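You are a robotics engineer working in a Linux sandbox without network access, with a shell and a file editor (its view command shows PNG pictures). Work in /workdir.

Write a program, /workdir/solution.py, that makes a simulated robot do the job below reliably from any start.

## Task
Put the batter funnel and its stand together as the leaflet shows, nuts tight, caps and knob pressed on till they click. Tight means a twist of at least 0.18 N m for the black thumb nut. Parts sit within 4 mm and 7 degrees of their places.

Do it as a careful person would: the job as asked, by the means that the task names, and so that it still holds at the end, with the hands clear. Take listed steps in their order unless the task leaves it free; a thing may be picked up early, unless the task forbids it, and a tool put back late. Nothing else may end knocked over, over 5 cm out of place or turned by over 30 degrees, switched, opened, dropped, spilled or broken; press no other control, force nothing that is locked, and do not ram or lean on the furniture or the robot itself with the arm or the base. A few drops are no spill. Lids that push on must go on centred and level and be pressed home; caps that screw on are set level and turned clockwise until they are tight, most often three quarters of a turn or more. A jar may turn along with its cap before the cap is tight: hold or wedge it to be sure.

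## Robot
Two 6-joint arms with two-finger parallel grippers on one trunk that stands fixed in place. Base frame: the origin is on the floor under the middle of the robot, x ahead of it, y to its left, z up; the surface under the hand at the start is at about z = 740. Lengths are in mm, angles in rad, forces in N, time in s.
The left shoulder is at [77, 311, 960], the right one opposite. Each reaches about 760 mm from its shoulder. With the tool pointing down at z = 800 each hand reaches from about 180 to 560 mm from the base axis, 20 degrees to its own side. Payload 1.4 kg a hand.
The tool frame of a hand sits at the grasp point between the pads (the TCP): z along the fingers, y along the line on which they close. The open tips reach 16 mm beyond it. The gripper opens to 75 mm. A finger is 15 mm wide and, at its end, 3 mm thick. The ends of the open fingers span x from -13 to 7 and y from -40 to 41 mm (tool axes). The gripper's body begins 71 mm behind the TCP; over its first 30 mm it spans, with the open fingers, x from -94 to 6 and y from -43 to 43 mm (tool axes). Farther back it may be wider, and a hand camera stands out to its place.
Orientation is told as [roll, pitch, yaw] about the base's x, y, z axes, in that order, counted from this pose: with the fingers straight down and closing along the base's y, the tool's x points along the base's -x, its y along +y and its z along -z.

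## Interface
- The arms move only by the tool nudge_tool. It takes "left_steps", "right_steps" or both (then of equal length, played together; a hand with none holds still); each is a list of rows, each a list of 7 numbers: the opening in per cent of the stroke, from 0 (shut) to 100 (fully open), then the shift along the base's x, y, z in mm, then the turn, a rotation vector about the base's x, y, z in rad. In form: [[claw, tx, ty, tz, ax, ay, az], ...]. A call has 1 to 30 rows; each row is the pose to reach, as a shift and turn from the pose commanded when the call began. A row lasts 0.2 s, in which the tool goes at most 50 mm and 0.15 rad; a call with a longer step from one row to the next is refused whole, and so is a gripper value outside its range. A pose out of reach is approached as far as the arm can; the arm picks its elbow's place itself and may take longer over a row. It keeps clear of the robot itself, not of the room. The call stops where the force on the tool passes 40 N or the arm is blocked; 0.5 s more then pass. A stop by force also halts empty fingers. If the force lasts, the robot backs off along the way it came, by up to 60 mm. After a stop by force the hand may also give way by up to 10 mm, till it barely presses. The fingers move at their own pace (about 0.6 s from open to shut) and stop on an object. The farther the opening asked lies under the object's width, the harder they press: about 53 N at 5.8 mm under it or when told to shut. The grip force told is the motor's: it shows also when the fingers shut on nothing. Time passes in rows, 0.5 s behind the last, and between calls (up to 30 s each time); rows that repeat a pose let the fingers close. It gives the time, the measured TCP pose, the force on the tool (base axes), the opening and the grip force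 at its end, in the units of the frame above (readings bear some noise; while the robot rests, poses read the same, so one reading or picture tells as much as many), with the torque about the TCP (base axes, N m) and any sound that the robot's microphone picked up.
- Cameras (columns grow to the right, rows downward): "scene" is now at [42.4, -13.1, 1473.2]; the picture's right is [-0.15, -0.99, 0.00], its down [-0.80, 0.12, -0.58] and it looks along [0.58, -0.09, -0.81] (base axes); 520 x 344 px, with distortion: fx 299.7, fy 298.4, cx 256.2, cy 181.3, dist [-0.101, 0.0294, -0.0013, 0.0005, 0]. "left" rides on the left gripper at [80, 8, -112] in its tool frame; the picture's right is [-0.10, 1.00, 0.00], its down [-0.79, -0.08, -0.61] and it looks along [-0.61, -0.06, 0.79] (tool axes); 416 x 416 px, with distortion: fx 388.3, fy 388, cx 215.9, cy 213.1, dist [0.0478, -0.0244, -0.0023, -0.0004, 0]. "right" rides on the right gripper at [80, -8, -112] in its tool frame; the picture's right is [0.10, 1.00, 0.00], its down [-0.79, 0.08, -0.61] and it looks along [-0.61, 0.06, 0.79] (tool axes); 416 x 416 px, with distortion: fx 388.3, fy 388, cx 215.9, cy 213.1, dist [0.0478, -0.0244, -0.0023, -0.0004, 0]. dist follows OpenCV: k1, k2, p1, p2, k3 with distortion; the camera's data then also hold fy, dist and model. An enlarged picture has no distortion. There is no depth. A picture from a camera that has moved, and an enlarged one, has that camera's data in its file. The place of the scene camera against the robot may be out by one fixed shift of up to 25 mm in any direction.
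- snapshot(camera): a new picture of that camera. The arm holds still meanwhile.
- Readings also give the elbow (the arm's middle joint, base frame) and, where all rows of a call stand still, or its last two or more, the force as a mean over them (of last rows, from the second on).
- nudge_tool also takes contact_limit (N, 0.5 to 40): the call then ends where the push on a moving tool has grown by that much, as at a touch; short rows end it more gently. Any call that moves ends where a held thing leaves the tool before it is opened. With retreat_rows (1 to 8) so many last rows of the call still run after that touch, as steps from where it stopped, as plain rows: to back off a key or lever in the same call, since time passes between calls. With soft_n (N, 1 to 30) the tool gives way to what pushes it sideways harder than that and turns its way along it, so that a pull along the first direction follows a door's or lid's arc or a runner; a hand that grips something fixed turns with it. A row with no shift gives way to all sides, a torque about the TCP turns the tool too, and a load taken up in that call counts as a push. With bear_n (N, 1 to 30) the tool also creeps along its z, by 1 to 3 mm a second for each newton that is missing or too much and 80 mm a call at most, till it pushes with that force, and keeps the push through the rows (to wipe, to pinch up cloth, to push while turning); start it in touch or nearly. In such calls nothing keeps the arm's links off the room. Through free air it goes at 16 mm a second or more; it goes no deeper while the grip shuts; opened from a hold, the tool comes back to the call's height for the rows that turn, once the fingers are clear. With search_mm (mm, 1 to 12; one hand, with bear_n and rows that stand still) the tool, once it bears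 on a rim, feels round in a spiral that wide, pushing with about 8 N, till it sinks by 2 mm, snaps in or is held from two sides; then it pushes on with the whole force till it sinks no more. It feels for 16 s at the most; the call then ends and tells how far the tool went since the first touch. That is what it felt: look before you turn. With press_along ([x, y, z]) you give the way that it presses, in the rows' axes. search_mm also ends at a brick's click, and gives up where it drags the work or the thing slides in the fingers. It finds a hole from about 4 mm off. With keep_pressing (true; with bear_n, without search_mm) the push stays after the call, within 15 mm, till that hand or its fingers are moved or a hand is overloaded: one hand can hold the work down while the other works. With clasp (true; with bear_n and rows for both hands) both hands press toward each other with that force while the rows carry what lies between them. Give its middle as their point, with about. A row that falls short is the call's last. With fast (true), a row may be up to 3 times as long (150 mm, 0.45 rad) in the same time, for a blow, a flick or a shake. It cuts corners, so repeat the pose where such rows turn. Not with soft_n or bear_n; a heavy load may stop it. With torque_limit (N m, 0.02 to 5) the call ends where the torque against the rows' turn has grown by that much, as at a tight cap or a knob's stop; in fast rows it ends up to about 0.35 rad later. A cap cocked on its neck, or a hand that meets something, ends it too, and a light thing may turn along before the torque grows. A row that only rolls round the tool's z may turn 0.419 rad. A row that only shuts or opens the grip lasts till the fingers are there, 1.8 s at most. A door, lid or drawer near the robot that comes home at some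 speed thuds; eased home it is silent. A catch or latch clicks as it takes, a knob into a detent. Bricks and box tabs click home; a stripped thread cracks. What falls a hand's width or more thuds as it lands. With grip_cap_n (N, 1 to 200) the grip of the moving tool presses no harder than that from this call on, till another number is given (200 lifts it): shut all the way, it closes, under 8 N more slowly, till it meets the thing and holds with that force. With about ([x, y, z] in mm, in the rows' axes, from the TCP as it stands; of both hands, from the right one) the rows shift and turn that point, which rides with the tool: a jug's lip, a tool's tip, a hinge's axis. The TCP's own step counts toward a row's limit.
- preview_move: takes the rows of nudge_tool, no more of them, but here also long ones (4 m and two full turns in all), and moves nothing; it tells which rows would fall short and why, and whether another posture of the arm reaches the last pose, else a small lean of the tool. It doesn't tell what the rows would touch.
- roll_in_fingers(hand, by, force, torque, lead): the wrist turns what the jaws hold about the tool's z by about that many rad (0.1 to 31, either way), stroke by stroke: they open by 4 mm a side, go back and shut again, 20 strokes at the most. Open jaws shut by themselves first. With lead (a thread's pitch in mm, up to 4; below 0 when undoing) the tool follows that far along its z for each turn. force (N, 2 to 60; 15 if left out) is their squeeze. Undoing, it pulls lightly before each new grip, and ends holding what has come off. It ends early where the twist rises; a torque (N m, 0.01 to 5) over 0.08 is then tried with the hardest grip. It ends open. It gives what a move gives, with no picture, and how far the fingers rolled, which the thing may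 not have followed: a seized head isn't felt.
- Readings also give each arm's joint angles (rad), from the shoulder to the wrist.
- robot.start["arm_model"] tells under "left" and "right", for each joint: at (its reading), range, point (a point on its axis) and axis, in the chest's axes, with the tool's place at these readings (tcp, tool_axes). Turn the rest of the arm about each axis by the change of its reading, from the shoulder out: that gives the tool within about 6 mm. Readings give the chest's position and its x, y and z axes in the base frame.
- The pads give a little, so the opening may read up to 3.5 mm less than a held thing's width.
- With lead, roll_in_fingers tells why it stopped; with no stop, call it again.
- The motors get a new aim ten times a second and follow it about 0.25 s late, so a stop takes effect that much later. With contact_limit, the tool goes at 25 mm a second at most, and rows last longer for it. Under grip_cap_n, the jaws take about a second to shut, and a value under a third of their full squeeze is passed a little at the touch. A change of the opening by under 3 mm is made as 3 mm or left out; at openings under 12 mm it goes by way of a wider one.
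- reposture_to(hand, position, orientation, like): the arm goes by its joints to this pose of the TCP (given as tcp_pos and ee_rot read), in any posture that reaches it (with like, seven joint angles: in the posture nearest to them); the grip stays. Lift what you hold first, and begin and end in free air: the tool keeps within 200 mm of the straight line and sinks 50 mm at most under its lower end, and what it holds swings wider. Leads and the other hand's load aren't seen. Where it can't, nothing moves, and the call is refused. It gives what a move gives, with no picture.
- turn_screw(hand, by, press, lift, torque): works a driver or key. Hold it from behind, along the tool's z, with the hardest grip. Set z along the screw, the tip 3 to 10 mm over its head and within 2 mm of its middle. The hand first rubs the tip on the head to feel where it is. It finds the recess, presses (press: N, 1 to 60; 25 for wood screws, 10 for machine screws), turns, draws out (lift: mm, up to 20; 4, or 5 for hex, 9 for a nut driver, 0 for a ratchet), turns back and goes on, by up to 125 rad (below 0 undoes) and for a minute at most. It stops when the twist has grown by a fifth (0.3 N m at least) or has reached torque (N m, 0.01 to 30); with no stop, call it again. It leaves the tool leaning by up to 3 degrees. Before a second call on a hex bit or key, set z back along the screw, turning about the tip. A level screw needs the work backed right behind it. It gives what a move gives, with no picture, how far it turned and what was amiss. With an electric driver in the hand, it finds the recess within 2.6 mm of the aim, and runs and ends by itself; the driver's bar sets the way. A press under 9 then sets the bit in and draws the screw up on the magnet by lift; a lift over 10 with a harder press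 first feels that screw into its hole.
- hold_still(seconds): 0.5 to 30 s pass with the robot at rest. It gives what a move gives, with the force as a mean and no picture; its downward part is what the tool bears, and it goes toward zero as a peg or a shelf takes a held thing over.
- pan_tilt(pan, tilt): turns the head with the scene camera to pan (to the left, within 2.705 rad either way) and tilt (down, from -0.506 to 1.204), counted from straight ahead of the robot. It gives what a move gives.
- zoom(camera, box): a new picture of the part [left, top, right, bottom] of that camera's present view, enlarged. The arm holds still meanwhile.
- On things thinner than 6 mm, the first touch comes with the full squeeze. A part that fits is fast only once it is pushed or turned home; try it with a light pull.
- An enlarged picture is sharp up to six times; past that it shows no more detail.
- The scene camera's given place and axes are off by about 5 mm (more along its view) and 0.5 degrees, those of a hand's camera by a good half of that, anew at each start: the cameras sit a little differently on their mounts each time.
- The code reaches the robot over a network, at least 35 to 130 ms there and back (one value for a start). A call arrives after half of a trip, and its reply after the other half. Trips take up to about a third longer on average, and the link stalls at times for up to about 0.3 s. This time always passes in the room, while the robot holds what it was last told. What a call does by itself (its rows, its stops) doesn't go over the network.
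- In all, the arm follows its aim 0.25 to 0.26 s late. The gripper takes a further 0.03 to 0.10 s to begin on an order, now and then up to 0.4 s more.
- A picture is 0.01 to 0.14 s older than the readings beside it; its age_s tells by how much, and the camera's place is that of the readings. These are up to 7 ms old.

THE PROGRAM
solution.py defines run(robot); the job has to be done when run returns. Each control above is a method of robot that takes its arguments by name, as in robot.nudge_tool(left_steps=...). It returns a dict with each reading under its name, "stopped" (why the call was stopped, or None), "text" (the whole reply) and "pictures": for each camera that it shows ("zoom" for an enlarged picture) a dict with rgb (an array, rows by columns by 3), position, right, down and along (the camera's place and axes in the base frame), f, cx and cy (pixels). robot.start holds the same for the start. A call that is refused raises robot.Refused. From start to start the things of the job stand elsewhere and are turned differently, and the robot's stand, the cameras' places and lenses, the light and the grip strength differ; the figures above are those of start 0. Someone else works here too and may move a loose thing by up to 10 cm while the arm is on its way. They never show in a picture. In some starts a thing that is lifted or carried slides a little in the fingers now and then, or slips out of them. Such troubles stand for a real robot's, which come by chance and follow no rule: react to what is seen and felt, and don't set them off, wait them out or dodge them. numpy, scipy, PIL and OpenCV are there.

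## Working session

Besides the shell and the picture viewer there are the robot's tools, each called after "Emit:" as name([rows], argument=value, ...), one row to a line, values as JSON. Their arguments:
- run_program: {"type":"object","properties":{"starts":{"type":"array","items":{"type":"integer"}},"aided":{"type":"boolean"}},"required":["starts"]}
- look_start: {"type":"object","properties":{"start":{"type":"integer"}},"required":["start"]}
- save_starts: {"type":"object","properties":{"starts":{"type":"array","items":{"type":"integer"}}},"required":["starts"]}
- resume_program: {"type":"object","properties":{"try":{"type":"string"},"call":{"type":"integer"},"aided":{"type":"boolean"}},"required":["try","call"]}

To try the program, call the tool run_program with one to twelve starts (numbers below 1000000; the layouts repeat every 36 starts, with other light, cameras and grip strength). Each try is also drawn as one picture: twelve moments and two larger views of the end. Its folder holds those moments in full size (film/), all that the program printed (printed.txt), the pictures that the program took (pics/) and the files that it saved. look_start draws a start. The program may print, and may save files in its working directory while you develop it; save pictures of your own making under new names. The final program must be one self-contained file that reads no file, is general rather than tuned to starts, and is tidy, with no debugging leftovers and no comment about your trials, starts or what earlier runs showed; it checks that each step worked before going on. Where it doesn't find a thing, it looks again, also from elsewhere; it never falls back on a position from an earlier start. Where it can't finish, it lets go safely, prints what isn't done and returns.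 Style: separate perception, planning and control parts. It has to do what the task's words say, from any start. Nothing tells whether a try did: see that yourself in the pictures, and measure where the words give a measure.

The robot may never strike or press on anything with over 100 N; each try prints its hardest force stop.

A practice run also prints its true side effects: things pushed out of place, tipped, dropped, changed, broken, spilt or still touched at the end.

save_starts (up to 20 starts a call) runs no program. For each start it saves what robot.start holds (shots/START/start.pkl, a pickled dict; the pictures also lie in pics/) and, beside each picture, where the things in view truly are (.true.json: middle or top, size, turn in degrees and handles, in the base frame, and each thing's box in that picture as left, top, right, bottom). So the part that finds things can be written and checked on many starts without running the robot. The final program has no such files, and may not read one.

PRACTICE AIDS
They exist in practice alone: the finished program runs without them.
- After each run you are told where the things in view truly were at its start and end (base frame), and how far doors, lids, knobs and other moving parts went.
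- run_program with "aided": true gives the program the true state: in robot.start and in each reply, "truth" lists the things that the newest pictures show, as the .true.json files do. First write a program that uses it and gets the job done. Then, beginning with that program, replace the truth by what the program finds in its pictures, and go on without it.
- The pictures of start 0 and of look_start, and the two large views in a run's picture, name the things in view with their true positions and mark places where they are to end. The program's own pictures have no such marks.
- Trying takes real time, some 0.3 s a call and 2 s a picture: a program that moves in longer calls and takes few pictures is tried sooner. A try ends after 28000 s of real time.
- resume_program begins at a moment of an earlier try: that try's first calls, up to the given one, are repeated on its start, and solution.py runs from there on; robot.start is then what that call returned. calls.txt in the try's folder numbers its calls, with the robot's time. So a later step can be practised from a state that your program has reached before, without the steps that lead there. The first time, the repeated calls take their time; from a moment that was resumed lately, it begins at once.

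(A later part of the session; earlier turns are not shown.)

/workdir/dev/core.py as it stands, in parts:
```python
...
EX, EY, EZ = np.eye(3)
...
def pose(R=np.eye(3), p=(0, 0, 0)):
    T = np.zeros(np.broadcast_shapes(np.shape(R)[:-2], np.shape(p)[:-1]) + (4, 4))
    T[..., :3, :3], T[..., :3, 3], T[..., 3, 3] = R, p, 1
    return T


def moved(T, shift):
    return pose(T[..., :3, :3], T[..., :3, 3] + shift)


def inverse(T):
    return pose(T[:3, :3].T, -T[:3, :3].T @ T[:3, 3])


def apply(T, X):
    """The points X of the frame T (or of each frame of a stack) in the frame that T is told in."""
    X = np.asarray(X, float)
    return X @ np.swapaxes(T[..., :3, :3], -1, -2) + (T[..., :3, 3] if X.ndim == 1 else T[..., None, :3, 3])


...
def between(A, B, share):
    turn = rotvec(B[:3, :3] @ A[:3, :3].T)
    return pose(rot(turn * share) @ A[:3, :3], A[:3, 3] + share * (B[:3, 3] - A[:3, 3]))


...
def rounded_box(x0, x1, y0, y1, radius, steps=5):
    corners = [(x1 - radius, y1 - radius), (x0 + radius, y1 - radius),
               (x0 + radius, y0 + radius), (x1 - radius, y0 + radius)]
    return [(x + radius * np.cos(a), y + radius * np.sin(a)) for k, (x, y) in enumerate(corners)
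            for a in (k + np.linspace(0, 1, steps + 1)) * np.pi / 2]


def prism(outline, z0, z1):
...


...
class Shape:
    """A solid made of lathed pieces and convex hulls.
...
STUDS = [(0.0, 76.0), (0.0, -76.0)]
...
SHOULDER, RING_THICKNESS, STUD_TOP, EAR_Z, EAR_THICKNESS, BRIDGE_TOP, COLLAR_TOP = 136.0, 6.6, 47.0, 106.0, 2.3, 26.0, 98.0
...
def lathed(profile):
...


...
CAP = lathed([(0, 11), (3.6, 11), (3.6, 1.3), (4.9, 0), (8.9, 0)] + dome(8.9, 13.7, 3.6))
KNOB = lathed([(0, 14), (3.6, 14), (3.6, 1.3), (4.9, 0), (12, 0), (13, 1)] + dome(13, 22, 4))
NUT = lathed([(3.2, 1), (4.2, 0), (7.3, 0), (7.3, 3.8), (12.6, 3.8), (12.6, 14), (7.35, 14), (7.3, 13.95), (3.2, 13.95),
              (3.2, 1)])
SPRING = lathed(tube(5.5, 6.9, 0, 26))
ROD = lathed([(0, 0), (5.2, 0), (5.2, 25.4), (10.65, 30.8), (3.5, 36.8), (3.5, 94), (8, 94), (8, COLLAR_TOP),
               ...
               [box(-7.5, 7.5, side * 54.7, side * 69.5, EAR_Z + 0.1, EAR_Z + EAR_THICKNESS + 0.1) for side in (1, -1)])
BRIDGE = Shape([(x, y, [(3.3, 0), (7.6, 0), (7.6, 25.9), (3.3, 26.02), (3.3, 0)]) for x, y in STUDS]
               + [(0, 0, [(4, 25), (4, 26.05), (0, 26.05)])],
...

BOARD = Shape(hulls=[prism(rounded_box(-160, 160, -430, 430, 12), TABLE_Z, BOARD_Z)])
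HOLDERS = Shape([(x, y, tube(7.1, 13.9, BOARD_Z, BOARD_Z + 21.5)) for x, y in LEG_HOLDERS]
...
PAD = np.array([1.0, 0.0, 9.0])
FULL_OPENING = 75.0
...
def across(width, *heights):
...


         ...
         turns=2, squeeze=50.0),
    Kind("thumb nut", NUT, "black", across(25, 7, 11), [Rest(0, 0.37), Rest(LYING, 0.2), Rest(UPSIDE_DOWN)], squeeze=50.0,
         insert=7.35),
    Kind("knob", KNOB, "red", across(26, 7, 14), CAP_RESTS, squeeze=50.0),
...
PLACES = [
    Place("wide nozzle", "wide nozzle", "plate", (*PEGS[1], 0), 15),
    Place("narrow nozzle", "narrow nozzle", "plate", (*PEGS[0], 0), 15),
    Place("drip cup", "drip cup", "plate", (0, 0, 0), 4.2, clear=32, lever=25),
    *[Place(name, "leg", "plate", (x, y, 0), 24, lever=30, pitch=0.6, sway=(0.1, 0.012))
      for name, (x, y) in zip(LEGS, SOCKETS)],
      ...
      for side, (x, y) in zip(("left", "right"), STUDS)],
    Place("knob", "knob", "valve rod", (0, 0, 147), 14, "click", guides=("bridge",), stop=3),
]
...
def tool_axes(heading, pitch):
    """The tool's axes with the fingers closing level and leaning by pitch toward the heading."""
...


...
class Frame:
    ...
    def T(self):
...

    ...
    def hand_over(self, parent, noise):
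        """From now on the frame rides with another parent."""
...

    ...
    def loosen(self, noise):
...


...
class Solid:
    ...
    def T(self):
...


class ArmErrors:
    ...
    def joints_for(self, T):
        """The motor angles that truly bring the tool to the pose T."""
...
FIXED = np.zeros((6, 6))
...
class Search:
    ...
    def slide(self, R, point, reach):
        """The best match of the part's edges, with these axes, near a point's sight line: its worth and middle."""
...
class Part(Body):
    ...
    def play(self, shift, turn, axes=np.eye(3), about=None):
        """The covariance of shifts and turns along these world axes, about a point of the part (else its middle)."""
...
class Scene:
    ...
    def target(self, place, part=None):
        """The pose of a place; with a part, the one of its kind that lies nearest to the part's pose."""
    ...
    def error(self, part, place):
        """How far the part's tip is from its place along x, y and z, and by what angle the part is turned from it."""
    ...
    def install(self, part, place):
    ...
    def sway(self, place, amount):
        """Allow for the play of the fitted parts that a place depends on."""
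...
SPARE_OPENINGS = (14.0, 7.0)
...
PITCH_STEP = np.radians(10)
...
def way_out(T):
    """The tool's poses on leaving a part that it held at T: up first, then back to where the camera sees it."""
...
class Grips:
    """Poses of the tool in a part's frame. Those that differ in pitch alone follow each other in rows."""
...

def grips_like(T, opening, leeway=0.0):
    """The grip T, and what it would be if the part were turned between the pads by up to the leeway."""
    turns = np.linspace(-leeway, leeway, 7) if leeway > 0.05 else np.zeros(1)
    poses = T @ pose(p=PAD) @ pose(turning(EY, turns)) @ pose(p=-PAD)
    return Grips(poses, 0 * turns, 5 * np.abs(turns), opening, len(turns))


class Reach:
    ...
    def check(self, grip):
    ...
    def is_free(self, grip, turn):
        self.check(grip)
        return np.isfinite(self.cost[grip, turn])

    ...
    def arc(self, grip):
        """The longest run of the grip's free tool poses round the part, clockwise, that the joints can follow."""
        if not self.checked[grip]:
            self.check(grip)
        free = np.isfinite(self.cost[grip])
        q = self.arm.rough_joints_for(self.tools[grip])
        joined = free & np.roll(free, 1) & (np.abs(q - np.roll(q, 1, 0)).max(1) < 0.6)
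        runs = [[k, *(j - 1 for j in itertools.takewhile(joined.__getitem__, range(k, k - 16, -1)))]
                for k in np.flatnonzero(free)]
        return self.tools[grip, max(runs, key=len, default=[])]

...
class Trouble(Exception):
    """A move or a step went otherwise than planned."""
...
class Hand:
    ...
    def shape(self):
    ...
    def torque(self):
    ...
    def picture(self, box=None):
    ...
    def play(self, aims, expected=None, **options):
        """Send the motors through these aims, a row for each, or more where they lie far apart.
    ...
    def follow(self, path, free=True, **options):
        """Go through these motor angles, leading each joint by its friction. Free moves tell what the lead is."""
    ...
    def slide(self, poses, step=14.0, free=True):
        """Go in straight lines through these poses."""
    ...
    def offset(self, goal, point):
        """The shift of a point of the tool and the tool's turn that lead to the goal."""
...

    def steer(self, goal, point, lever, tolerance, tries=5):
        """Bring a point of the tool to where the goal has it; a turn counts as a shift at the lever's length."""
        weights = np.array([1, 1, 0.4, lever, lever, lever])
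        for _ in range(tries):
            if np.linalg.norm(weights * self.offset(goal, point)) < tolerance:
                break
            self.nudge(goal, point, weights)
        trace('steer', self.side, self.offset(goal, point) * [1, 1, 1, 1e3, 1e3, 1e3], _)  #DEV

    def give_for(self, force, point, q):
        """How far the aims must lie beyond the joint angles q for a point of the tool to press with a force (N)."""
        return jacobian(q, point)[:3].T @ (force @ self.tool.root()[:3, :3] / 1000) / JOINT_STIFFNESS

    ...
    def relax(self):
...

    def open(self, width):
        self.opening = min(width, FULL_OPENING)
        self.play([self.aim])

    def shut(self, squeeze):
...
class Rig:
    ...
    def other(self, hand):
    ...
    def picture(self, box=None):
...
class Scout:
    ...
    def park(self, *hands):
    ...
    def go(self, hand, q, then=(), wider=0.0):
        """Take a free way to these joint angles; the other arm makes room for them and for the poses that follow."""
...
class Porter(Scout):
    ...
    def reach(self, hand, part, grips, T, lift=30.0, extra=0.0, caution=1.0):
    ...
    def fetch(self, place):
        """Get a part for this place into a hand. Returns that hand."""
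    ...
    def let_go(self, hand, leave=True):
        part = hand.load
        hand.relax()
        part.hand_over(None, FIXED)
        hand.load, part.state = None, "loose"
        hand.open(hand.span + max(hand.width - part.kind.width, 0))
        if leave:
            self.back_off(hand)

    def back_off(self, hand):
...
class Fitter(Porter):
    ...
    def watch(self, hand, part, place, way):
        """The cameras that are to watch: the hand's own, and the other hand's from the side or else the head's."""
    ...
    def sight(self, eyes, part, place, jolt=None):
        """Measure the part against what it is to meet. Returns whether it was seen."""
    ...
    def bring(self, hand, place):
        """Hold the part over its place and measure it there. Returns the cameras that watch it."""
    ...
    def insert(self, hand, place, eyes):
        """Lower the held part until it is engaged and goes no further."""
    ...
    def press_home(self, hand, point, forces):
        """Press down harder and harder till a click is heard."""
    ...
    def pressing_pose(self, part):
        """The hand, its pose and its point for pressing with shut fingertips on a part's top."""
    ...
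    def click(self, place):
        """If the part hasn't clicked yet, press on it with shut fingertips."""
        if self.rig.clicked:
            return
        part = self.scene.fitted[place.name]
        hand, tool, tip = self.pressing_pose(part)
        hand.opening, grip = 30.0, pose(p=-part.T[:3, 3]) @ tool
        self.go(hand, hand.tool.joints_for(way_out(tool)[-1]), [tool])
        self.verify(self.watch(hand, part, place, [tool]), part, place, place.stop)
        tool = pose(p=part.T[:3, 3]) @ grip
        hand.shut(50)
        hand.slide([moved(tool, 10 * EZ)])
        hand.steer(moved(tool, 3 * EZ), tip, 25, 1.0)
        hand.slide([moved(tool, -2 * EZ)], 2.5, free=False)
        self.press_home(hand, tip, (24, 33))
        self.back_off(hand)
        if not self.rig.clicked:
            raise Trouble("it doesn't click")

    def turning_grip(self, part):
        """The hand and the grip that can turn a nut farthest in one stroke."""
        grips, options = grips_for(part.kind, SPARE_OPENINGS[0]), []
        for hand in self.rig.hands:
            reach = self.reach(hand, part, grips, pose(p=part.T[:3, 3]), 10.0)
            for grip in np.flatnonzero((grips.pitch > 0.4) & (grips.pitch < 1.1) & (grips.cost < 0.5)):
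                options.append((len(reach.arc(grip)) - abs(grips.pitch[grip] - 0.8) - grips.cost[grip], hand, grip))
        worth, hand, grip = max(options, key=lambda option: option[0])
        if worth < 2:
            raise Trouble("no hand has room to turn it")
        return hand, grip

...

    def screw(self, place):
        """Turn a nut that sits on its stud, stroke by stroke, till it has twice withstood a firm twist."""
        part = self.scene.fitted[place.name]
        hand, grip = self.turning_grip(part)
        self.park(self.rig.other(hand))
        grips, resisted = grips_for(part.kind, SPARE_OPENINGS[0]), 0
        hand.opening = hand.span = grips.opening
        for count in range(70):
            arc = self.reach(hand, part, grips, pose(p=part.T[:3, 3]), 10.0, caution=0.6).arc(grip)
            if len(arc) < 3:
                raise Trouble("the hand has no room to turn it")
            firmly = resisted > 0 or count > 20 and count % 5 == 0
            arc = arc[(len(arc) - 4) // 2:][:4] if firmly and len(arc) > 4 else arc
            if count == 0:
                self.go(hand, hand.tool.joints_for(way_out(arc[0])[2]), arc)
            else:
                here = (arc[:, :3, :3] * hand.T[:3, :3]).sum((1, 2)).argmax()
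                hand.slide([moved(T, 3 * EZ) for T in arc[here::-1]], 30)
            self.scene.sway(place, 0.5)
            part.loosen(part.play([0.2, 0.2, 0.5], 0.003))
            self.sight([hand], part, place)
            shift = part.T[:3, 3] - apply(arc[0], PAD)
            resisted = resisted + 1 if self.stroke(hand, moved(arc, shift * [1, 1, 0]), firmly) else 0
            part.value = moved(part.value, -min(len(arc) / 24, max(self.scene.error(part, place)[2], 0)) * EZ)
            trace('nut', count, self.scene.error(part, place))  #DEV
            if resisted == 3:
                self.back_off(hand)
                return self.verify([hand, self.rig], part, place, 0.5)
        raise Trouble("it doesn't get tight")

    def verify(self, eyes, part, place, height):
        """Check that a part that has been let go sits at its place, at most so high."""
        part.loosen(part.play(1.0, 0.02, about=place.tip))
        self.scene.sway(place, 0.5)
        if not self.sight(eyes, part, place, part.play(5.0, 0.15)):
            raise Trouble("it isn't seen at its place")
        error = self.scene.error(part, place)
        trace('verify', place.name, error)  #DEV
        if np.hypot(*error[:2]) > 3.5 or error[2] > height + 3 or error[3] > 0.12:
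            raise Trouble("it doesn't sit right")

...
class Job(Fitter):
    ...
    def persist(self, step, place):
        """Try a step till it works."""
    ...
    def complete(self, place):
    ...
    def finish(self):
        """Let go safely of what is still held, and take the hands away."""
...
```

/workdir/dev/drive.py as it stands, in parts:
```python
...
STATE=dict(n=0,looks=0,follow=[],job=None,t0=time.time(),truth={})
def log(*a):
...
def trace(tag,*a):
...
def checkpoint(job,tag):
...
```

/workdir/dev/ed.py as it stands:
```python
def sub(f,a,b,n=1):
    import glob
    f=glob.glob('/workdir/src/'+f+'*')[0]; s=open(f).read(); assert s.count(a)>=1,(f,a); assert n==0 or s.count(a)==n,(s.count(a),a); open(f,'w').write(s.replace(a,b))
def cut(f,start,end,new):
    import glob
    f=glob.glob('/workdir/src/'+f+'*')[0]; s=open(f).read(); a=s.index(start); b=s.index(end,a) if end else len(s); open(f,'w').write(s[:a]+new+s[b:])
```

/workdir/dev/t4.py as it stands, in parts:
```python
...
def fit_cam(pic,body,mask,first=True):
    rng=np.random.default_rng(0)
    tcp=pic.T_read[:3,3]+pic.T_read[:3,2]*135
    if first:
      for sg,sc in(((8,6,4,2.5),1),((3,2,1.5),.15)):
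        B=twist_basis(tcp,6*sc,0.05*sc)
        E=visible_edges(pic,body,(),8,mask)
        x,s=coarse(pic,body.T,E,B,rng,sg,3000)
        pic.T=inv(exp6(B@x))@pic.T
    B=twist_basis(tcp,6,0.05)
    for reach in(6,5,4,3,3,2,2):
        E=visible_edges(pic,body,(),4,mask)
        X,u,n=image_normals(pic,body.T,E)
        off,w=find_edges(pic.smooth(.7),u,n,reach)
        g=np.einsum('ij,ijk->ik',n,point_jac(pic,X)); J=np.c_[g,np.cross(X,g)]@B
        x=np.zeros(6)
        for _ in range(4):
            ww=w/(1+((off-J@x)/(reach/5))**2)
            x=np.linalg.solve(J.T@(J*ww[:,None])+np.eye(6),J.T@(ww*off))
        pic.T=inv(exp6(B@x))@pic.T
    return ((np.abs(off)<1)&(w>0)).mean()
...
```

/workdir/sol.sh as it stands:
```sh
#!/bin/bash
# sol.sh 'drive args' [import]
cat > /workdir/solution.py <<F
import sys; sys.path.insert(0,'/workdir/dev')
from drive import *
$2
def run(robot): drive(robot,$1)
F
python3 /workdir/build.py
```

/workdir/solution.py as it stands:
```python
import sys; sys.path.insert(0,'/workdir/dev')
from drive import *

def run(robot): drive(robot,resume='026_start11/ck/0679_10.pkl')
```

View /workdir/pics/a.png

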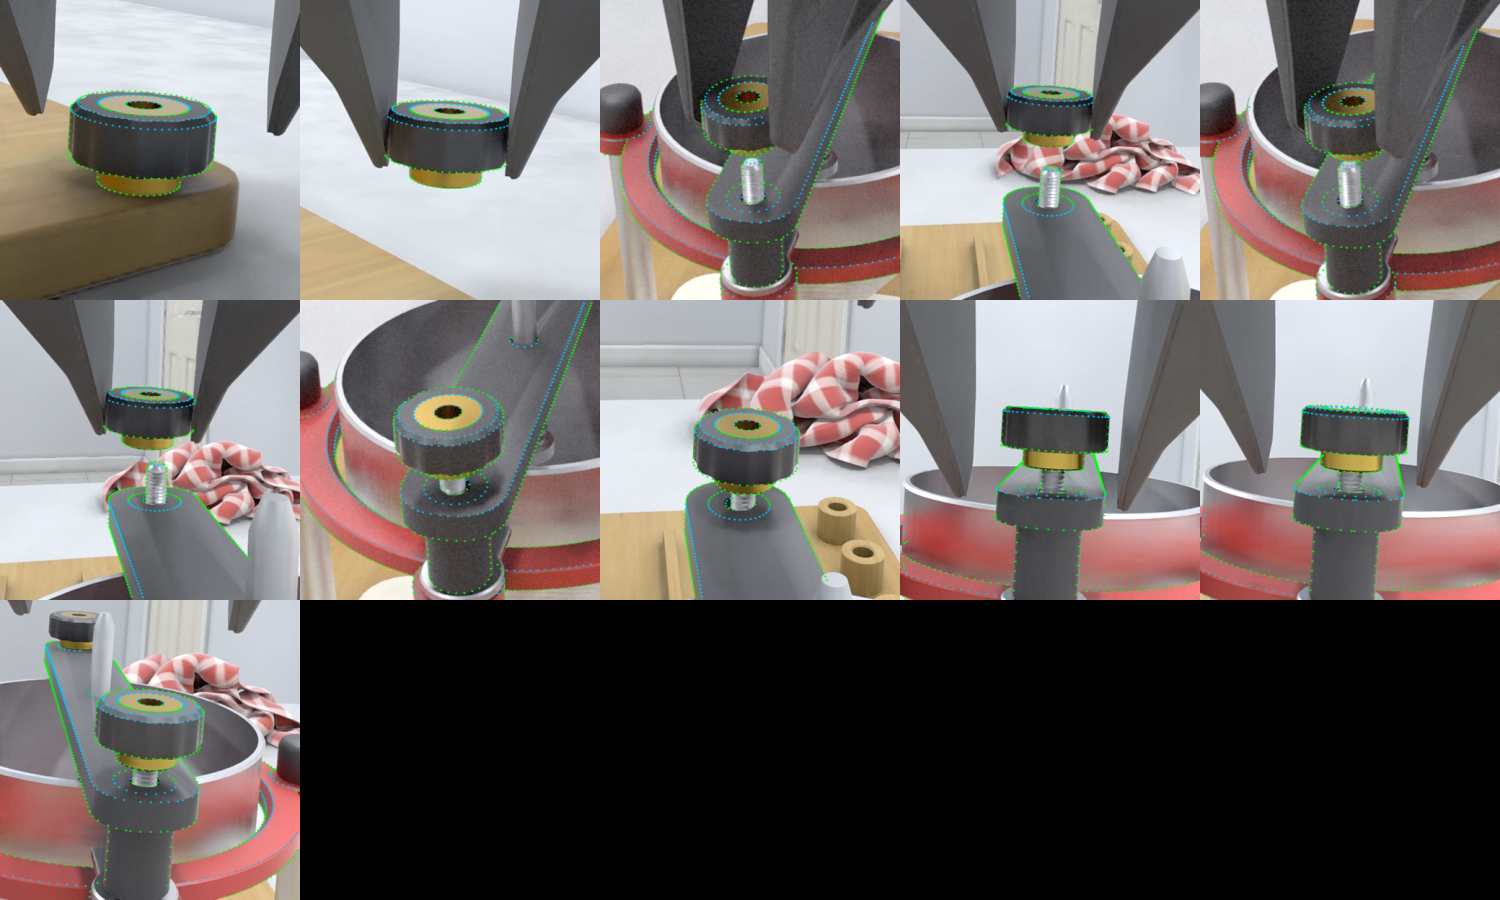

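```bash
cd /workdir && cat > /tmp/e.py <<'E'
import sys; sys.path.insert(0,'/workdir/dev')
from ed import *
cut('b_','NUT = lathed','SPRING =','''NUT = lathed([(3.2, 1), (4.2, 0), (7.3, 0), (7.3, 4.8), (12.7, 4.8), (12.7, 12.9), (11.6, 14), (7.55, 14), (7.5, 13.95),
              (3.2, 13.95), (3.2, 1)])
''')
cut('b_','BRIDGE = Shape','BOARD = Shape','''BRIDGE = Shape([(x, y, [(3.3, 20), (3.3, 0), (7.6, 0), (7.6, 20)]) for x, y in STUDS]
               + [(x, y, [(3.6, 25), (3.6, 26.05), (0, 26.05)]) for x, y in [(0, 0), *STUDS]],
               [prism(rounded_box(-13, 13, -88.3, 88.3, 11), 19.2, BRIDGE_TOP)])

''')
sub('b_','across(25, 7, 11)','across(25, 8, 11)')
sub('b_','insert=7.35','insert=7.5')
sub('b_','''(0, 0, 147), 14, "click", guides=("bridge",), stop=3)''','''(0, 0, 149.4), 11.6, "click", guides=("bridge",), stop=2)''')
sub('b_','KNOB = lathed([(0, 14), (3.6, 14),','KNOB = lathed([(0, 12), (3.6, 12),')
sub('h_','''def grips_like(''','''def turning_grips(kind):
    """Grips on a nut that is home, so high that the fingertips stay clear of what is under it."""
    pitches = np.arange(2, 7) * PITCH_STEP
    R = tool_axes(0.0, pitches)
    return Grips(pose(R, 10.5 * EZ - R @ [3.5, 0, 12.2]), pitches, 0 * pitches, kind.width + SPARE_OPENINGS[0], len(pitches))


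def grips_like(''')
sub('h_','''        if not self.checked[grip]:
            self.check(grip)
        free = np.isfinite''','''        self.check(grip)
        free = np.isfinite''')
sub('i_','''    def open(self, width):
        self.opening = min(width, FULL_OPENING)
        self.play([self.aim])
''','''    def open(self, width):
        self.opening = min(width, FULL_OPENING)
        self.relax()
''')
sub('j_','''        hand.relax()
        part.hand_over(None, FIXED)''','''        hand.relax()
        part.hand_over(None, FIXED)''')
cut('j_','    def turning_grip(self, part):','    def verify(','''    def turning_arc(self, part, place):
        """The hand that can turn a nut farthest in one stroke, and the tool's poses in it, told from the nut's place."""
        grips, home = turning_grips(part.kind), pose(p=self.scene.target(place)[:3, 3])
        reaches = [(hand, self.reach(hand, part, grips, home, 10.0)) for hand in self.rig.hands]
        options = [(hand, reach.arc(grip), pitch) for hand, reach in reaches for grip, pitch in enumerate(grips.pitch)]
        hand, arc, _ = max(options, key=lambda option: len(option[1]) - abs(option[2] - 0.7))
        if len(arc) < 4:
            raise Trouble("no hand has room to turn it")
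        trace('arc', hand.side, len(arc), _)  #DEV
        hand.opening = hand.span = grips.opening
        return hand, inverse(home) @ arc

    def stroke(self, hand, arc, firmly):
        """Grip the nut and turn it along the arc. Returns whether it resisted."""
        hand.steer(arc[0], PAD, 25, 1.2, 3, heights=0.7)
        hand.shut(50 if firmly else 18)
        if not hand.grips(25):
            raise Trouble("the fingers missed it")
        before, count = hand.torque[2], 10 if firmly else 2
        path = [hand.tool.joints_for(moved(between(a, b, k / count), -1 * EZ))
                for a, b in zip(arc, arc[1:]) for k in range(1, count + 1)]
        stopped = hand.follow(path, False, expected="torque", torque_limit=0.38 if firmly else 0.12)
        resisted = stopped or hand.torque[2] - before > 0.26
        trace('stroke', firmly, len(arc), resisted, hand.torque[2] - before, hand.width, self.rig.reply[hand.side + '_wrist_force'])  #DEV
        hand.open(hand.span)
        return resisted

    def screw(self, place):
        """Turn a nut that sits on its stud, stroke by stroke, till it has twice withstood a firm twist."""
        part, scene = self.scene.fitted[place.name], self.scene
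        hand, arc = self.turning_arc(part, place)
        poses = scene.target(place)[:3, 3]
        self.park(self.rig.other(hand))
        self.go(hand, hand.tool.joints_for(way_out(moved(arc[0], poses))[2]), moved(arc, poses))
        resisted, tight = False, 0
        for count in range(60):
            firmly = resisted or count > 30 and count % 3 == 0
            stroke = moved(arc[(len(arc) - 4) // 2:][:4] if firmly else arc, [*part.middle[:2], scene.target(place)[2, 3]])
            poses = moved(arc, stroke[0, :3, 3] - arc[(len(arc) - 4) // 2 * firmly, :3, 3])
            here = (arc[:, :3, :3] * hand.T[:3, :3]).sum((1, 2)).argmax()
            hand.slide([*poses[here:(len(arc) - 4) // 2 * firmly:-1], stroke[0]], 30)
            middle = part.middle
            scene.sway(place, 0.5)
            part.loosen(part.play([0.2, 0.2, 0.5], 0.003))
            self.sight([hand], part, place)
            resisted = self.stroke(hand, moved(stroke, (part.middle - middle) * [1, 1, 0]), firmly)
            tight = tight + 1 if resisted and firmly else 0
            part.value = moved(part.value, -np.clip(scene.error(part, place)[2], 0, len(stroke) / 24) * EZ)
            trace('nut', count, self.scene.error(part, place))  #DEV
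            if tight == 2:
                self.back_off(hand)
                return self.verify([hand, self.rig], part, place, 0.0)
        raise Trouble("it doesn't get tight")

''')
cut('j_','    def screw(self, place):','    def verify(','''    def screw(self, place):
        """Turn a nut that sits on its stud, stroke by stroke, till it has twice withstood a firm twist."""
        part, scene = self.scene.fitted[place.name], self.scene
        hand, arc = self.turning_arc(part, place)

        def round_nut():
            return moved(arc, [*part.middle[:2], scene.target(place)[2, 3]])

        self.park(self.rig.other(hand))
        self.go(hand, hand.tool.joints_for(way_out(round_nut()[0])[2]), round_nut())
        resisted, tight = False, 0
        for count in range(60):
            firmly = resisted or count > 30 and count % 3 == 0
            first, steps = ((len(arc) - 4) // 2, 4) if firmly else (0, len(arc))
            here = (arc[:, :3, :3] * hand.T[:3, :3]).sum((1, 2)).argmax()
            hand.slide(round_nut()[np.linspace(here, first, abs(here - first) + 1, dtype=int)], 30)
            scene.sway(place, 0.5)
            part.loosen(part.play([0.2, 0.2, 0.5], 0.003))
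            self.sight([hand], part, place)
            resisted = self.stroke(hand, round_nut()[first:first + steps], firmly)
            tight = tight + 1 if resisted and firmly else 0
            part.value = moved(part.value, -np.clip(scene.error(part, place)[2], 0, steps / 24) * EZ)
            trace('nut', count, self.scene.error(part, place))  #DEV
            if tight == 2:
                self.back_off(hand)
                return self.verify([hand, self.rig], part, place, -1.5)
        raise Trouble("it doesn't get tight")

''')
sub('i_','''    def steer(self, goal, point, lever, tolerance, tries=5):
        """Bring a point of the tool to where the goal has it; a turn counts as a shift at the lever's length."""
        weights = np.array([1, 1, 0.4, lever, lever, lever])''','''    def steer(self, goal, point, lever, tolerance, tries=5, heights=0.4):
        """Bring a point of the tool to where the goal has it.

        A turn counts as a shift at the lever's length, and heights count less than other shifts.
        """
        weights = np.array([1, 1, heights, lever, lever, lever])''')
E
python3 /tmp/e.py; cat > dev/h1.py <<'E'
from drive import *
def truth(job,tag):
    job.rig.picture(); t=[(x['name'][-4:],x['centre'],x.get('tilt')) for x in STATE['last_truth'] if 'knob' in x['name'] or 'rod' in x['name']]; log('TRUTH',tag,t)
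def hook(job):
    place=PLACES[-1]; job.rig.clicked=False
    hand=job.fetch(place); part=hand.load; eyes=job.bring(hand,place); job.insert(hand,place,eyes); truth(job,'in')
    job.let_go(hand); part.hand_over(job.scene.fitted[place.carrier],FIXED); job.verify(eyes,part,place,place.stop); job.scene.install(part,place); truth(job,'let go')
    checkpoint(job,'knob')
    hand,tool,tip=job.pressing_pose(part); log('pose',hand.side,tool[:3,2])
    hand.opening,grip=30.,pose(p=-part.T[:3,3])@tool
    job.go(hand,hand.tool.joints_for(way_out(tool)[-1]),[tool]); eyes=job.watch(hand,part,place,[tool]); job.verify(eyes,part,place,place.stop)
    tool=pose(p=part.T[:3,3])@grip; hand.shut(50); hand.slide([moved(tool,10*EZ)]); hand.steer(moved(tool,3*EZ),tip,25,1.); hand.slide([moved(tool,-2*EZ)],2.5,free=False)
    q=hand.tool.q
    for F in (0,8,14,20,24,28,32,36):
        p=q+hand.give_for(-F*EZ,tip,q); st=hand.play([p,p,p],expected='blocked')
        log('F',F,st,job.rig.clicked,job.rig.reply[hand.side+'_wrist_force'],apply(hand.T,tip)-apply(part.T,22*EZ))
        part.loosen(part.play(.5,.02)); job.scene.sway(place,.5); job.sight(eyes[1:],part,place); log('err',job.scene.error(part,place)); truth(job,F)
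        if job.rig.clicked or st: break
    hand.play([q]); job.back_off(hand); job.verify(eyes,part,place,place.stop); truth(job,'end')
E
ls runs/027_start11/ck; ./sol.sh "resume='027_start11/ck/0847_14.pkl',hook=hook" "from h1 import hook"
```

```text
0679_10.pkl
0719_11.pkl
0761_12.pkl
0808_13.pkl
0847_14.pkl
1125_15.pkl
1672_16.pkl
1753_end.pkl
2666 lines
```

Emit:
resume_program(try="027_start11", call=847, aided=true)

```text
start 11: the program ran to its end; ended at 860 s after 82 calls; force stops 0; side effects: none; picture: runs/028_start11/film.png
truly, at the start (base frame, mm): stand leg middle [610.0, 297.0, 828.0], turned -90.0 degrees; stand leg middle [610.0, 239.0, 828.0], turned -90.0 degrees; drip cup middle [507.0, 147.0, 763.0], turned -10.0 degrees; narrow nozzle middle [491.0, -222.0, 763.0], turned -136.0 degrees; wide nozzle middle [337.0, -171.0, 763.0], turned -114.0 degrees; carrier ring middle [463.0, 280.0, 785.0], turned -90.0 degrees; steel batter funnel middle [595.0, -381.0, 815.0], turned -134.0 degrees; valve rod middle [600.0, -185.0, 832.0], turned -90.0 degrees; valve spring middle [356.0, -229.0, 765.0], turned -94.0 degrees; valve bridge middle [440.0, -340.0, 765.0], turned -90.0 degrees; leg cap middle [298.0, -9.0, 747.0], turned -8.0 degrees; leg cap middle [444.0, 129.0, 759.0], turned -5.0 degrees; leg cap middle [607.0, 149.0, 759.0], turned 76.0 degrees; black thumb nut middle [370.0, -300.0, 759.0], turned -90.0 degrees; black thumb nut middle [335.0, -436.0, 759.0], turned -42.0 degrees; valve knob middle [401.0, -177.0, 763.0], turned 118.0 degrees
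truly, at the end (base frame, mm): stand leg middle [431.0, -84.0, 842.0], turned -134.0 degrees; stand leg middle [561.0, -30.0, 842.0], turned -120.0 degrees; stand leg middle [431.0, 24.0, 842.0], turned -120.0 degrees; drip cup middle [485.0, -31.0, 777.0], turned -58.0 degrees; narrow nozzle middle [387.0, -6.0, 777.0], turned -93.0 degrees; wide nozzle middle [387.0, -54.0, 777.0], turned -128.0 degrees; carrier ring middle [494.0, -30.0, 925.0], turned -90.0 degrees; steel batter funnel middle [486.0, -31.0, 866.0], turned -90.0 degrees; valve rod middle [485.0, -31.0, 885.0], turned -72.0 degrees; valve spring middle [486.0, -31.0, 916.0], turned -76.0 degrees; valve bridge middle [484.0, -30.0, 925.0], turned 90.0 degrees; leg cap middle [431.0, -84.0, 916.0], turned -101.0 degrees; leg cap middle [561.0, -30.0, 916.0], turned -36.0 degrees; black thumb nut middle [370.0, -300.0, 759.0], turned -90.0 degrees; valve knob middle [485.0, -30.0, 966.0], turned 139.0 degrees; enamel foot plate middle [473.0, -30.0, 771.0], turned -90.0 degrees
failed
```

```bash
cd /workdir; grep -v "look\|steer" runs/028_start11/log.txt | cut -c1-160 | tail -45; ls runs/028_start11/looks | tail -14 | tr '\n' ' '
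```

```text
[881 823s] down [1.1 0.8 1.7 0. ] [3.3, 0.9, 1.8]
[882 823s] TRUTH in [(' rod', [486.0, -30.0, 885.0], 0), ('knob', [486.0, -30.0, 967.0], 4)]
[887 827s] verify knob [1.3 1.1 0.7 0. ]
[888 827s] TRUTH let go [(' rod', [486.0, -31.0, 885.0], 0), ('knob', [486.0, -30.0, 966.0], 0)]
[888 827s] CHECKPOINT knob real 271 cpu 5
[888 827s] pose right [ 0.7 -0.2 -0.7]
[893 838s] verify knob [1.5 1.4 0.7 0. ]
[902 847s] F 0 False False [-1.5, -1.6, -0.2] [-3.1  2.   4.8]
[903 847s] err [1.6 1.1 0.8 0. ]
[904 847s] TRUTH 0 [(' rod', [486.0, -31.0, 885.0], 0), ('knob', [485.0, -31.0, 966.0], 0)]
[905 849s] F 8 False False [1.8, 1.7, 6.9] [-7.4  2.8 -2.1]
[906 849s] err [2.3 0.5 1.4 0.2]
[907 849s] TRUTH 8 [(' rod', [488.0, -32.0, 885.0], 0), ('knob', [486.0, -31.0, 967.0], 9)]
[908 850s] F 14 False False [2.0, 2.3, 14.9] [-9.5  1.8 -5.1]
[909 850s] err [ 2.4 -0.   1.7  0.2]
[910 850s] TRUTH 14 [(' rod', [488.0, -33.0, 885.0], 1), ('knob', [485.0, -32.0, 967.0], 14)]
[911 851s] F 20 False False [0.2, 0.5, 18.3] [-9.5  1.4 -7.4]
[912 851s] err [ 2.2 -0.2  1.7  0.3]
[913 851s] TRUTH 20 [(' rod', [487.0, -33.0, 885.0], 1), ('knob', [484.0, -32.0, 967.0], 14)]
[914 853s] F 24 False False [-1.1, 0.1, 21.5] [-11.3  -0.1 -10. ]
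[915 853s] err [ 2.  -0.4  1.8  0.3]
[916 853s] TRUTH 24 [(' rod', [488.0, -33.0, 885.0], 3), ('knob', [483.0, -32.0, 967.0], 16)]
[917 854s] F 28 False False [0.7, 0.3, 25.9] [-10.   -1.7 -14.9]
[918 854s] err [ 1.9 -0.4  1.8  0.3]
[919 854s] TRUTH 28 [(' rod', [488.0, -34.0, 885.0], 3), ('knob', [482.0, -32.0, 967.0], 17)]
[920 856s] F 32 False False [1.6, 2.2, 29.0] [ -9.8  -2.6 -16.5]
[921 856s] err [ 2.1 -0.5  1.8  0.3]
[922 856s] TRUTH 32 [(' rod', [488.0, -34.0, 885.0], 3), ('knob', [481.0, -33.0, 966.0], 17)]
[923 856s] STOPPED stopped in row 3 (right hand): the arm was blocked (hand on something outside); the commanded pose is now the measured one
[923 857s] F 36 True False [1.0, 0.4, 1.9] [ 1.2  0.5 -0.2]
[924 857s] err [ 2.1 -0.5  1.8  0.3]
[925 857s] TRUTH 36 [(' rod', [486.0, -31.0, 885.0], 0), ('knob', [485.0, -30.0, 967.0], 7)]
[928 860s] jolt 0.56 0.85
[929 860s] verify knob [ 4.  -0.7  0.6  0. ]
[929 860s] Traceback (most recent call last):
  File "/workdir/dev/drive.py", line 78, in drive
    if hook: return hook(job)
                    ~~~~^^^^^
  File "/workdir/dev/h1.py", line 19, in hook
    hand.play([q]); job.back_off(hand); job.verify(eyes,part,place,place.stop); truth(job,'end')
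                                        ~~~~~~~~~~^^^^^^^^^^^^^^^^^^^^^^^^^^^^
  File "/workdir/dev/core.py", line 2605, in verify
    raise Trouble("it doesn't sit right")
core.Trouble: it doesn't sit right

364.fit 364.jpg 365.fit 365.jpg 366.fit 366.jpg 367.fit 367.jpg 368.fit 368.jpg 369.fit 369.jpg 370.fit 370.jpg 
```

```bash
cd /workdir && python3 lk.py 028_start11 360,361,363,366,367 300
```

```text
(no output)
```

View /workdir/pics/a.png

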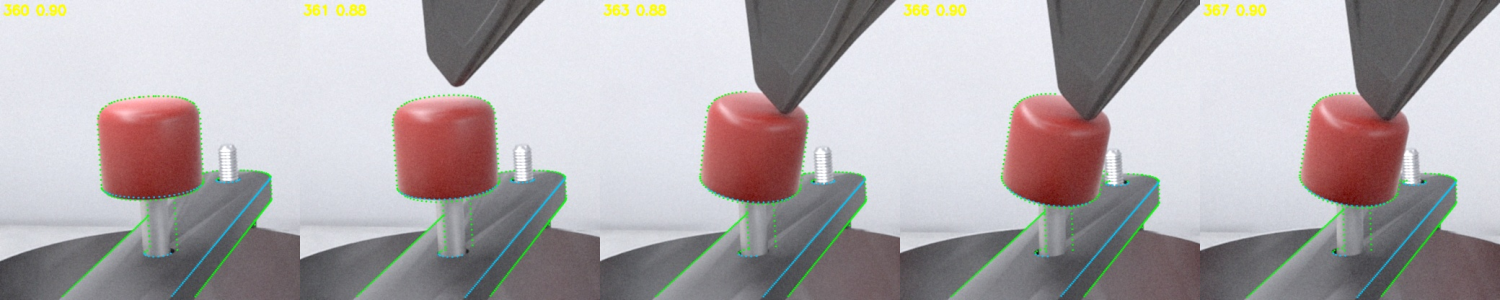

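```bash
cd /workdir && awk '{n=substr($1,2)+0} n>=893 && n<=902' runs/028_start11/log.txt | grep steer; cat > /tmp/e.py <<'E'
import sys; sys.path.insert(0,'/workdir/dev')
from ed import *
sub('i_','''    def give_for(''','''    def land(self, goal, point):
        """Lower a point of the tool onto the face that lies where the goal has it. Returns whether it met that spot."""
        for aside in np.zeros((4, 3)):
            self.slide([moved(goal, 8 * EZ)])
            self.steer(moved(goal, 2.5 * EZ), point, 10, 0.8, 6, heights=0.7)
            for _ in range(4):
                height = -self.offset(goal, point)[2]
                self.slide([moved(goal, -3 * EZ)], 2.5, free=False)
                if -self.offset(goal, point)[2] < 1 and height < 1.5:
                    break
            trace('land', self.offset(goal, point), _)  #DEV
            if np.linalg.norm(self.offset(goal, point)[:2]) < 1.6:
                return True
        return False

    def give_for(''')
sub('i_','for aside in np.zeros((4, 3)):','for _ in range(4):')
cut('i_','''            for _ in range(4):
                height''','''            trace('land\'''','''            for _ in range(4):
                above = self.offset(goal, point)[2] < -1.5
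                self.slide([moved(goal, -3 * EZ)], 2.5, free=False)
                if not above:
                    break
''')
cut('j_','    def click(self, place):','    def turning_arc(','''    def click(self, place):
        """If the part hasn't clicked yet, press on the middle of its top with shut fingertips."""
        if self.rig.clicked:
            return
        part = self.scene.fitted[place.name]
        hand, tool, tip = self.pressing_pose(part)
        hand.opening = 30.0
        self.go(hand, hand.tool.joints_for(way_out(tool)[-1]), [tool])
        eyes = self.watch(hand, part, place, [tool])
        for force in (24, 30, 30):
            self.verify(eyes, part, place, place.stop, 0.35)
            top = (part.middle + apply(self.scene.target(place), part.shape.middle)) / 2 + part.shape.middle
            hand.shut(50)
            if hand.land(moved(tool, top - apply(tool, tip)), tip):
                self.press_home(hand, tip, [force])
            hand.slide([moved(hand.T, 8 * EZ)])
            hand.opening = 30.0
            self.back_off(hand)
            if self.rig.clicked:
                return
        raise Trouble("it doesn't click")

''')
sub('j_','def verify(self, eyes, part, place, height):','def verify(self, eyes, part, place, height, lean=0.15):')
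sub('j_','if np.hypot(*error[:2]) > 3.5 or error[2] > height + 3 or error[3] > 0.12:','if np.hypot(*error[:2]) > 3.5 + 8 * error[3] or error[2] > height + 3 or error[3] > lean:')
E
python3 /tmp/e.py; cat > dev/h1.py <<'E'
from drive import *
def truth(job,tag):
    job.rig.picture(); t=[(x['name'][-4:],x['centre'],x.get('tilt')) for x in STATE['last_truth'] if 'knob' in x['name'] or 'rod' in x['name']]; log('TRUTH',tag,t)
def hook(job):
    place=PLACES[-1]; job.rig.clicked=False
    hand=job.fetch(place); part=hand.load; eyes=job.bring(hand,place); job.insert(hand,place,eyes); truth(job,'in')
    job.let_go(hand); part.hand_over(job.scene.fitted[place.carrier],FIXED); job.verify(eyes,part,place,place.stop); job.scene.install(part,place); truth(job,'let go')
    job.persist(job.click,place); truth(job,'end'); job.verify(eyes,part,place,place.stop)
    for place in PLACES[-3:-1]: checkpoint(job,'nut'); log('=====',place.name); job.complete(place)
    job.finish()
E
./sol.sh "resume='027_start11/ck/0847_14.pkl',hook=hook" "from h1 import hook"
```

```text
[900 845s] steer right [  0.9   0.7   0.3   1.1 -10.7  -5. ] 4
2683 lines
```

Emit:
resume_program(try="027_start11", call=847, aided=true)

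```text
start 11: the program ran to its end; ended at 1594 s after 504 calls; force stops 0; side effects: none; picture: runs/029_start11/film.png
truly, at the start (base frame, mm): stand leg middle [610.0, 297.0, 828.0], turned -90.0 degrees; stand leg middle [610.0, 239.0, 828.0], turned -90.0 degrees; drip cup middle [507.0, 147.0, 763.0], turned -10.0 degrees; narrow nozzle middle [491.0, -222.0, 763.0], turned -136.0 degrees; wide nozzle middle [337.0, -171.0, 763.0], turned -114.0 degrees; carrier ring middle [463.0, 280.0, 785.0], turned -90.0 degrees; steel batter funnel middle [595.0, -381.0, 815.0], turned -134.0 degrees; valve rod middle [600.0, -185.0, 832.0], turned -90.0 degrees; valve spring middle [356.0, -229.0, 765.0], turned -94.0 degrees; valve bridge middle [440.0, -340.0, 765.0], turned -90.0 degrees; leg cap middle [298.0, -9.0, 747.0], turned -8.0 degrees; leg cap middle [444.0, 129.0, 759.0], turned -5.0 degrees; leg cap middle [607.0, 149.0, 759.0], turned 76.0 degrees; black thumb nut middle [370.0, -300.0, 759.0], turned -90.0 degrees; black thumb nut middle [335.0, -436.0, 759.0], turned -42.0 degrees; valve knob middle [401.0, -177.0, 763.0], turned 118.0 degrees
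truly, at the end (base frame, mm): stand leg middle [431.0, -84.0, 842.0], turned -131.0 degrees; stand leg middle [431.0, 24.0, 842.0], turned -120.0 degrees; drip cup middle [485.0, -31.0, 777.0], turned -59.0 degrees; narrow nozzle middle [387.0, -6.0, 777.0], turned -93.0 degrees; wide nozzle middle [387.0, -53.0, 777.0], turned -128.0 degrees; carrier ring middle [494.0, -30.0, 925.0], turned -91.0 degrees; steel batter funnel middle [484.0, -29.0, 866.0], turned -90.0 degrees; valve rod middle [485.0, -29.0, 885.0], turned -76.0 degrees; valve spring middle [485.0, -30.0, 916.0], turned -79.0 degrees; valve bridge middle [484.0, -30.0, 925.0], turned 89.0 degrees; leg cap middle [431.0, -84.0, 916.0], turned -98.0 degrees; leg cap middle [561.0, -32.0, 916.0], turned -35.0 degrees; leg cap middle [431.0, 24.0, 916.0], turned 60.0 degrees; black thumb nut middle [484.0, -106.0, 945.0], turned -55.0 degrees; black thumb nut middle [486.0, 46.0, 945.0], turned 29.0 degrees; valve knob middle [485.0, -29.0, 965.0], turned 130.0 degrees
right thumb nut: it isn't where it was seen
```

```bash
cd /workdir; grep -E "stroke|nut [0-9]" runs/029_start11/log.txt | grep -v "=====\|plan\|look\|ident" | sed 's/[][,]/ /g' | awk '/stroke/{printf "%s %s%s%s %s w%s F(%d %d %d) ",$2,substr($4,1,1),$5,substr($6,1,1),$7,$8,$9,$10,$11;next} {printf "z%s\n",$7}' | paste - - | cut -c1-110; grep -E "TEXT|TROUBLE|land|press|TRUTH|verify|arc|ident|entered" runs/029_start11/log.txt | cut -c1-150
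```

```text
980s F9F 0.1 w24.6 F(-6 1 0) z6.9	996s F9F 0.08 w24.6 F(1 0 0) z6.3
1008s F9F 0.08 w24.6 F(-4 0 0) z6.	1021s F9F 0.06 w24.6 F(-5 1 0) z5.5
1035s F9F 0.1 w24.3 F(-3 1 1) z5.2	1049s F9F 0.04 w24.3 F(-5 1 0) z4.7
1063s F9F 0.09 w24.3 F(-5 0 0) z4.5	1077s F9F 0.09 w24.3 F(-5 0 0) z4.2
1092s F9F 0.05 w24.3 F(-8 2 0) z4.	1105s F9F 0.06 w24.3 F(-1 0 0) z3.7
1119s F9F 0.04 w24.3 F(-5 1 0) z3.4	1134s F9F 0.08 w24.3 F(-6 0 0) z3.2
1148s F9F 0.08 w24.3 F(-6 2 0) z2.9	1162s F9F 0.08 w24.3 F(-5 1 0) z2.6
1177s F9F 0.12 w24.3 F(-7 1 0) z2.3	1191s F9F 0.09 w24.3 F(-6 2 0) z2.
1205s F9F 0.04 w24.3 F(-6 1 0) z1.7	1221s F9F 0.09 w24.3 F(-6 2 0) z1.3
1232s F9T -0.04 w24.3 F(-3 3 0) z0.8	1247s T4T 0.13 w23.5 F(0 0 0) z0.9
1260s T4T 0.06 w23.8 F(-2 0 0) z0.7	1329s F10F 0.07 w24.3 F(-3 -4 0) z6.3
1344s F10F 0.08 w24.8 F(-3 -5 0) z6.	1358s F10F 0.1 w24.3 F(-1 -2 0) z5.6
1372s F10F 0.1 w24.8 F(-3 -6 0) z5.3	1386s F10F 0.11 w24.3 F(-4 -6 0) z4.9
1402s F10F 0.01 w25.1 F(-4 -5 0) z4.5	1416s F10F 0.08 w24.3 F(-5 -5 0) z4.2
1430s F10F 0.02 w24.8 F(-4 -6 -1) z3.8	1444s F10F 0.12 w24.3 F(-3 -4 0) z3.3
1459s F10F 0.1 w24.8 F(-4 -3 -1) z3.	1474s F10F 0.08 w24.3 F(-4 -4 0) z2.6
1489s F10F 0.08 w24.6 F(-4 -5 0) z2.3	1505s F10F 0.03 w24.3 F(-3 -3 0) z2.
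1521s F10F 0.12 w24.6 F(-3 -4 0) z1.5	1536s F10F 0.03 w24.6 F(-4 -6 0) z1.
1551s F10F 0.13 w24.6 F(-4 -5 0) z0.9	1559s F10T -0.05 w24.6 F(-2 -1 -1) z0.5
1571s T4T 0.13 w24.3 F(0 -1 1) z0.2	1585s T4T 0.17 w23.8 F(0 0 0) z0.1
[851 791s] ident 348 r knob OK [ -84.5 -146.9  763.4] [nob 1 e0.90 c0.97 g4.54 m6346] [nob 91 e0.76 c0.95 g4.19 m5081]
[879 822s] entered [-0.2 -0.2  4.   0. ]
[883 823s] TRUTH in [(' rod', [486.0, -30.0, 885.0], 1), ('knob', [486.0, -29.0, 968.0], 1)]
[888 827s] verify knob [-0.   0.2  1.3  0. ]
[889 827s] TRUTH let go [(' rod', [486.0, -30.0, 885.0], 1), ('knob', [486.0, -29.0, 966.0], 1)]
[894 838s] verify knob [0.  0.3 1.1 0. ]
[903 847s] land [-3.1 -3.9 -0.9 -0.   0.  -0. ] 1
[913 856s] land [-3.8 -0.2 -0.7 -0.   0.   0. ] 2
[919 861s] land [-1.  -1.6 -0.8 -0.   0.  -0. ] 2
[924 866s] land [-3.4 -0.8 -1.2 -0.   0.   0. ] 1
[928 868s] verify knob [0.  0.3 1.1 0. ]
[936 876s] land [-2.   0.8 -0.5 -0.   0.   0. ] 1
[941 881s] land [-2.3 -2.5  0.3 -0.   0.   0. ] 1
[948 887s] land [-0.7  0.2 -0.2 -0.   0.  -0. ] 1
[949 890s] press 30 False [1.3, 2.6, 1.1]
[953 892s] verify knob [ 0.   0.  -0.3  0.1]
[963 902s] land [-1.3 -1.9  0.1 -0.   0.  -0. ] 1
[973 910s] land [ 0.2  1.7  0.5  0.   0.  -0. ] 2
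[979 916s] land [-1.7 -0.8  0.2 -0.   0.   0. ] 3
[986 922s] land [-1.5  0.6 -0.7  0.   0.   0. ] 1
[987 922s] TEXT heard: snap
[987 926s] press 30 True [-2.7, -3.9, -1.5]
[990 928s] TRUTH end [(' rod', [486.0, -31.0, 885.0], 0), ('knob', [485.0, -31.0, 965.0], 0)]
[992 928s] verify knob [ 0.  -0.3 -0.3  0. ]
[997 933s] ident 370 r thumb nut OK [-152.  -407.8  761.1] [nut 0 e0.55 c0.73 g3.69 m4018] [nut 180 e0.40 c0.67 g2.75 m2534]
[1021 957s] entered [ 1.3 -0.9  6.9  0. ]
[1029 962s] verify left thumb nut [0.2 0.2 6.8 0. ]
[1029 962s] arc left 9 0.7
[1169 1263s] verify left thumb nut [-0.  -0.2  1.1  0. ]
[1173 1266s] ident 406 r thumb nut no [-105.  -284.   764.4] [nut 90 e0.10 c0.05 g0.43 m284.8] [nut 8 e0.16 c0.05 g0.25 m188.9]
[1173 1266s] TROUBLE right thumb nut it isn't where it was seen
[1195 1276s] ident 409 head thumb nut OK [ -41.2 -288.5  759. ] [nut 0 e0.80 c0.86 g3.23 m3038] [nut 180 e0.49 c0.83 g2.57 m2180]
[1196 1276s] ident 410 head thumb nut no [-170.9  344.2  752.6] [nut 90 e0.24 c0.23 g1.01 m700.6] [nut 90 e0.22 c0.12 g0.88 m589.8]
[1198 1282s] ident 411 r thumb nut OK [ -42.2 -288.2  759.4] [nut 1 e0.57 c0.83 g3.58 m4025] [nut 180 e0.48 c0.77 g2.78 m2740]
[1221 1307s] entered [-1.1 -0.3  7.4  0. ]
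[1229 1312s] verify right thumb nut [ 0.1 -0.3  6.8  0. ]
[1229 1312s] arc right 10 0.87
[1346 1588s] verify right thumb nut [-0.  -0.2  0.5  0. ]
```

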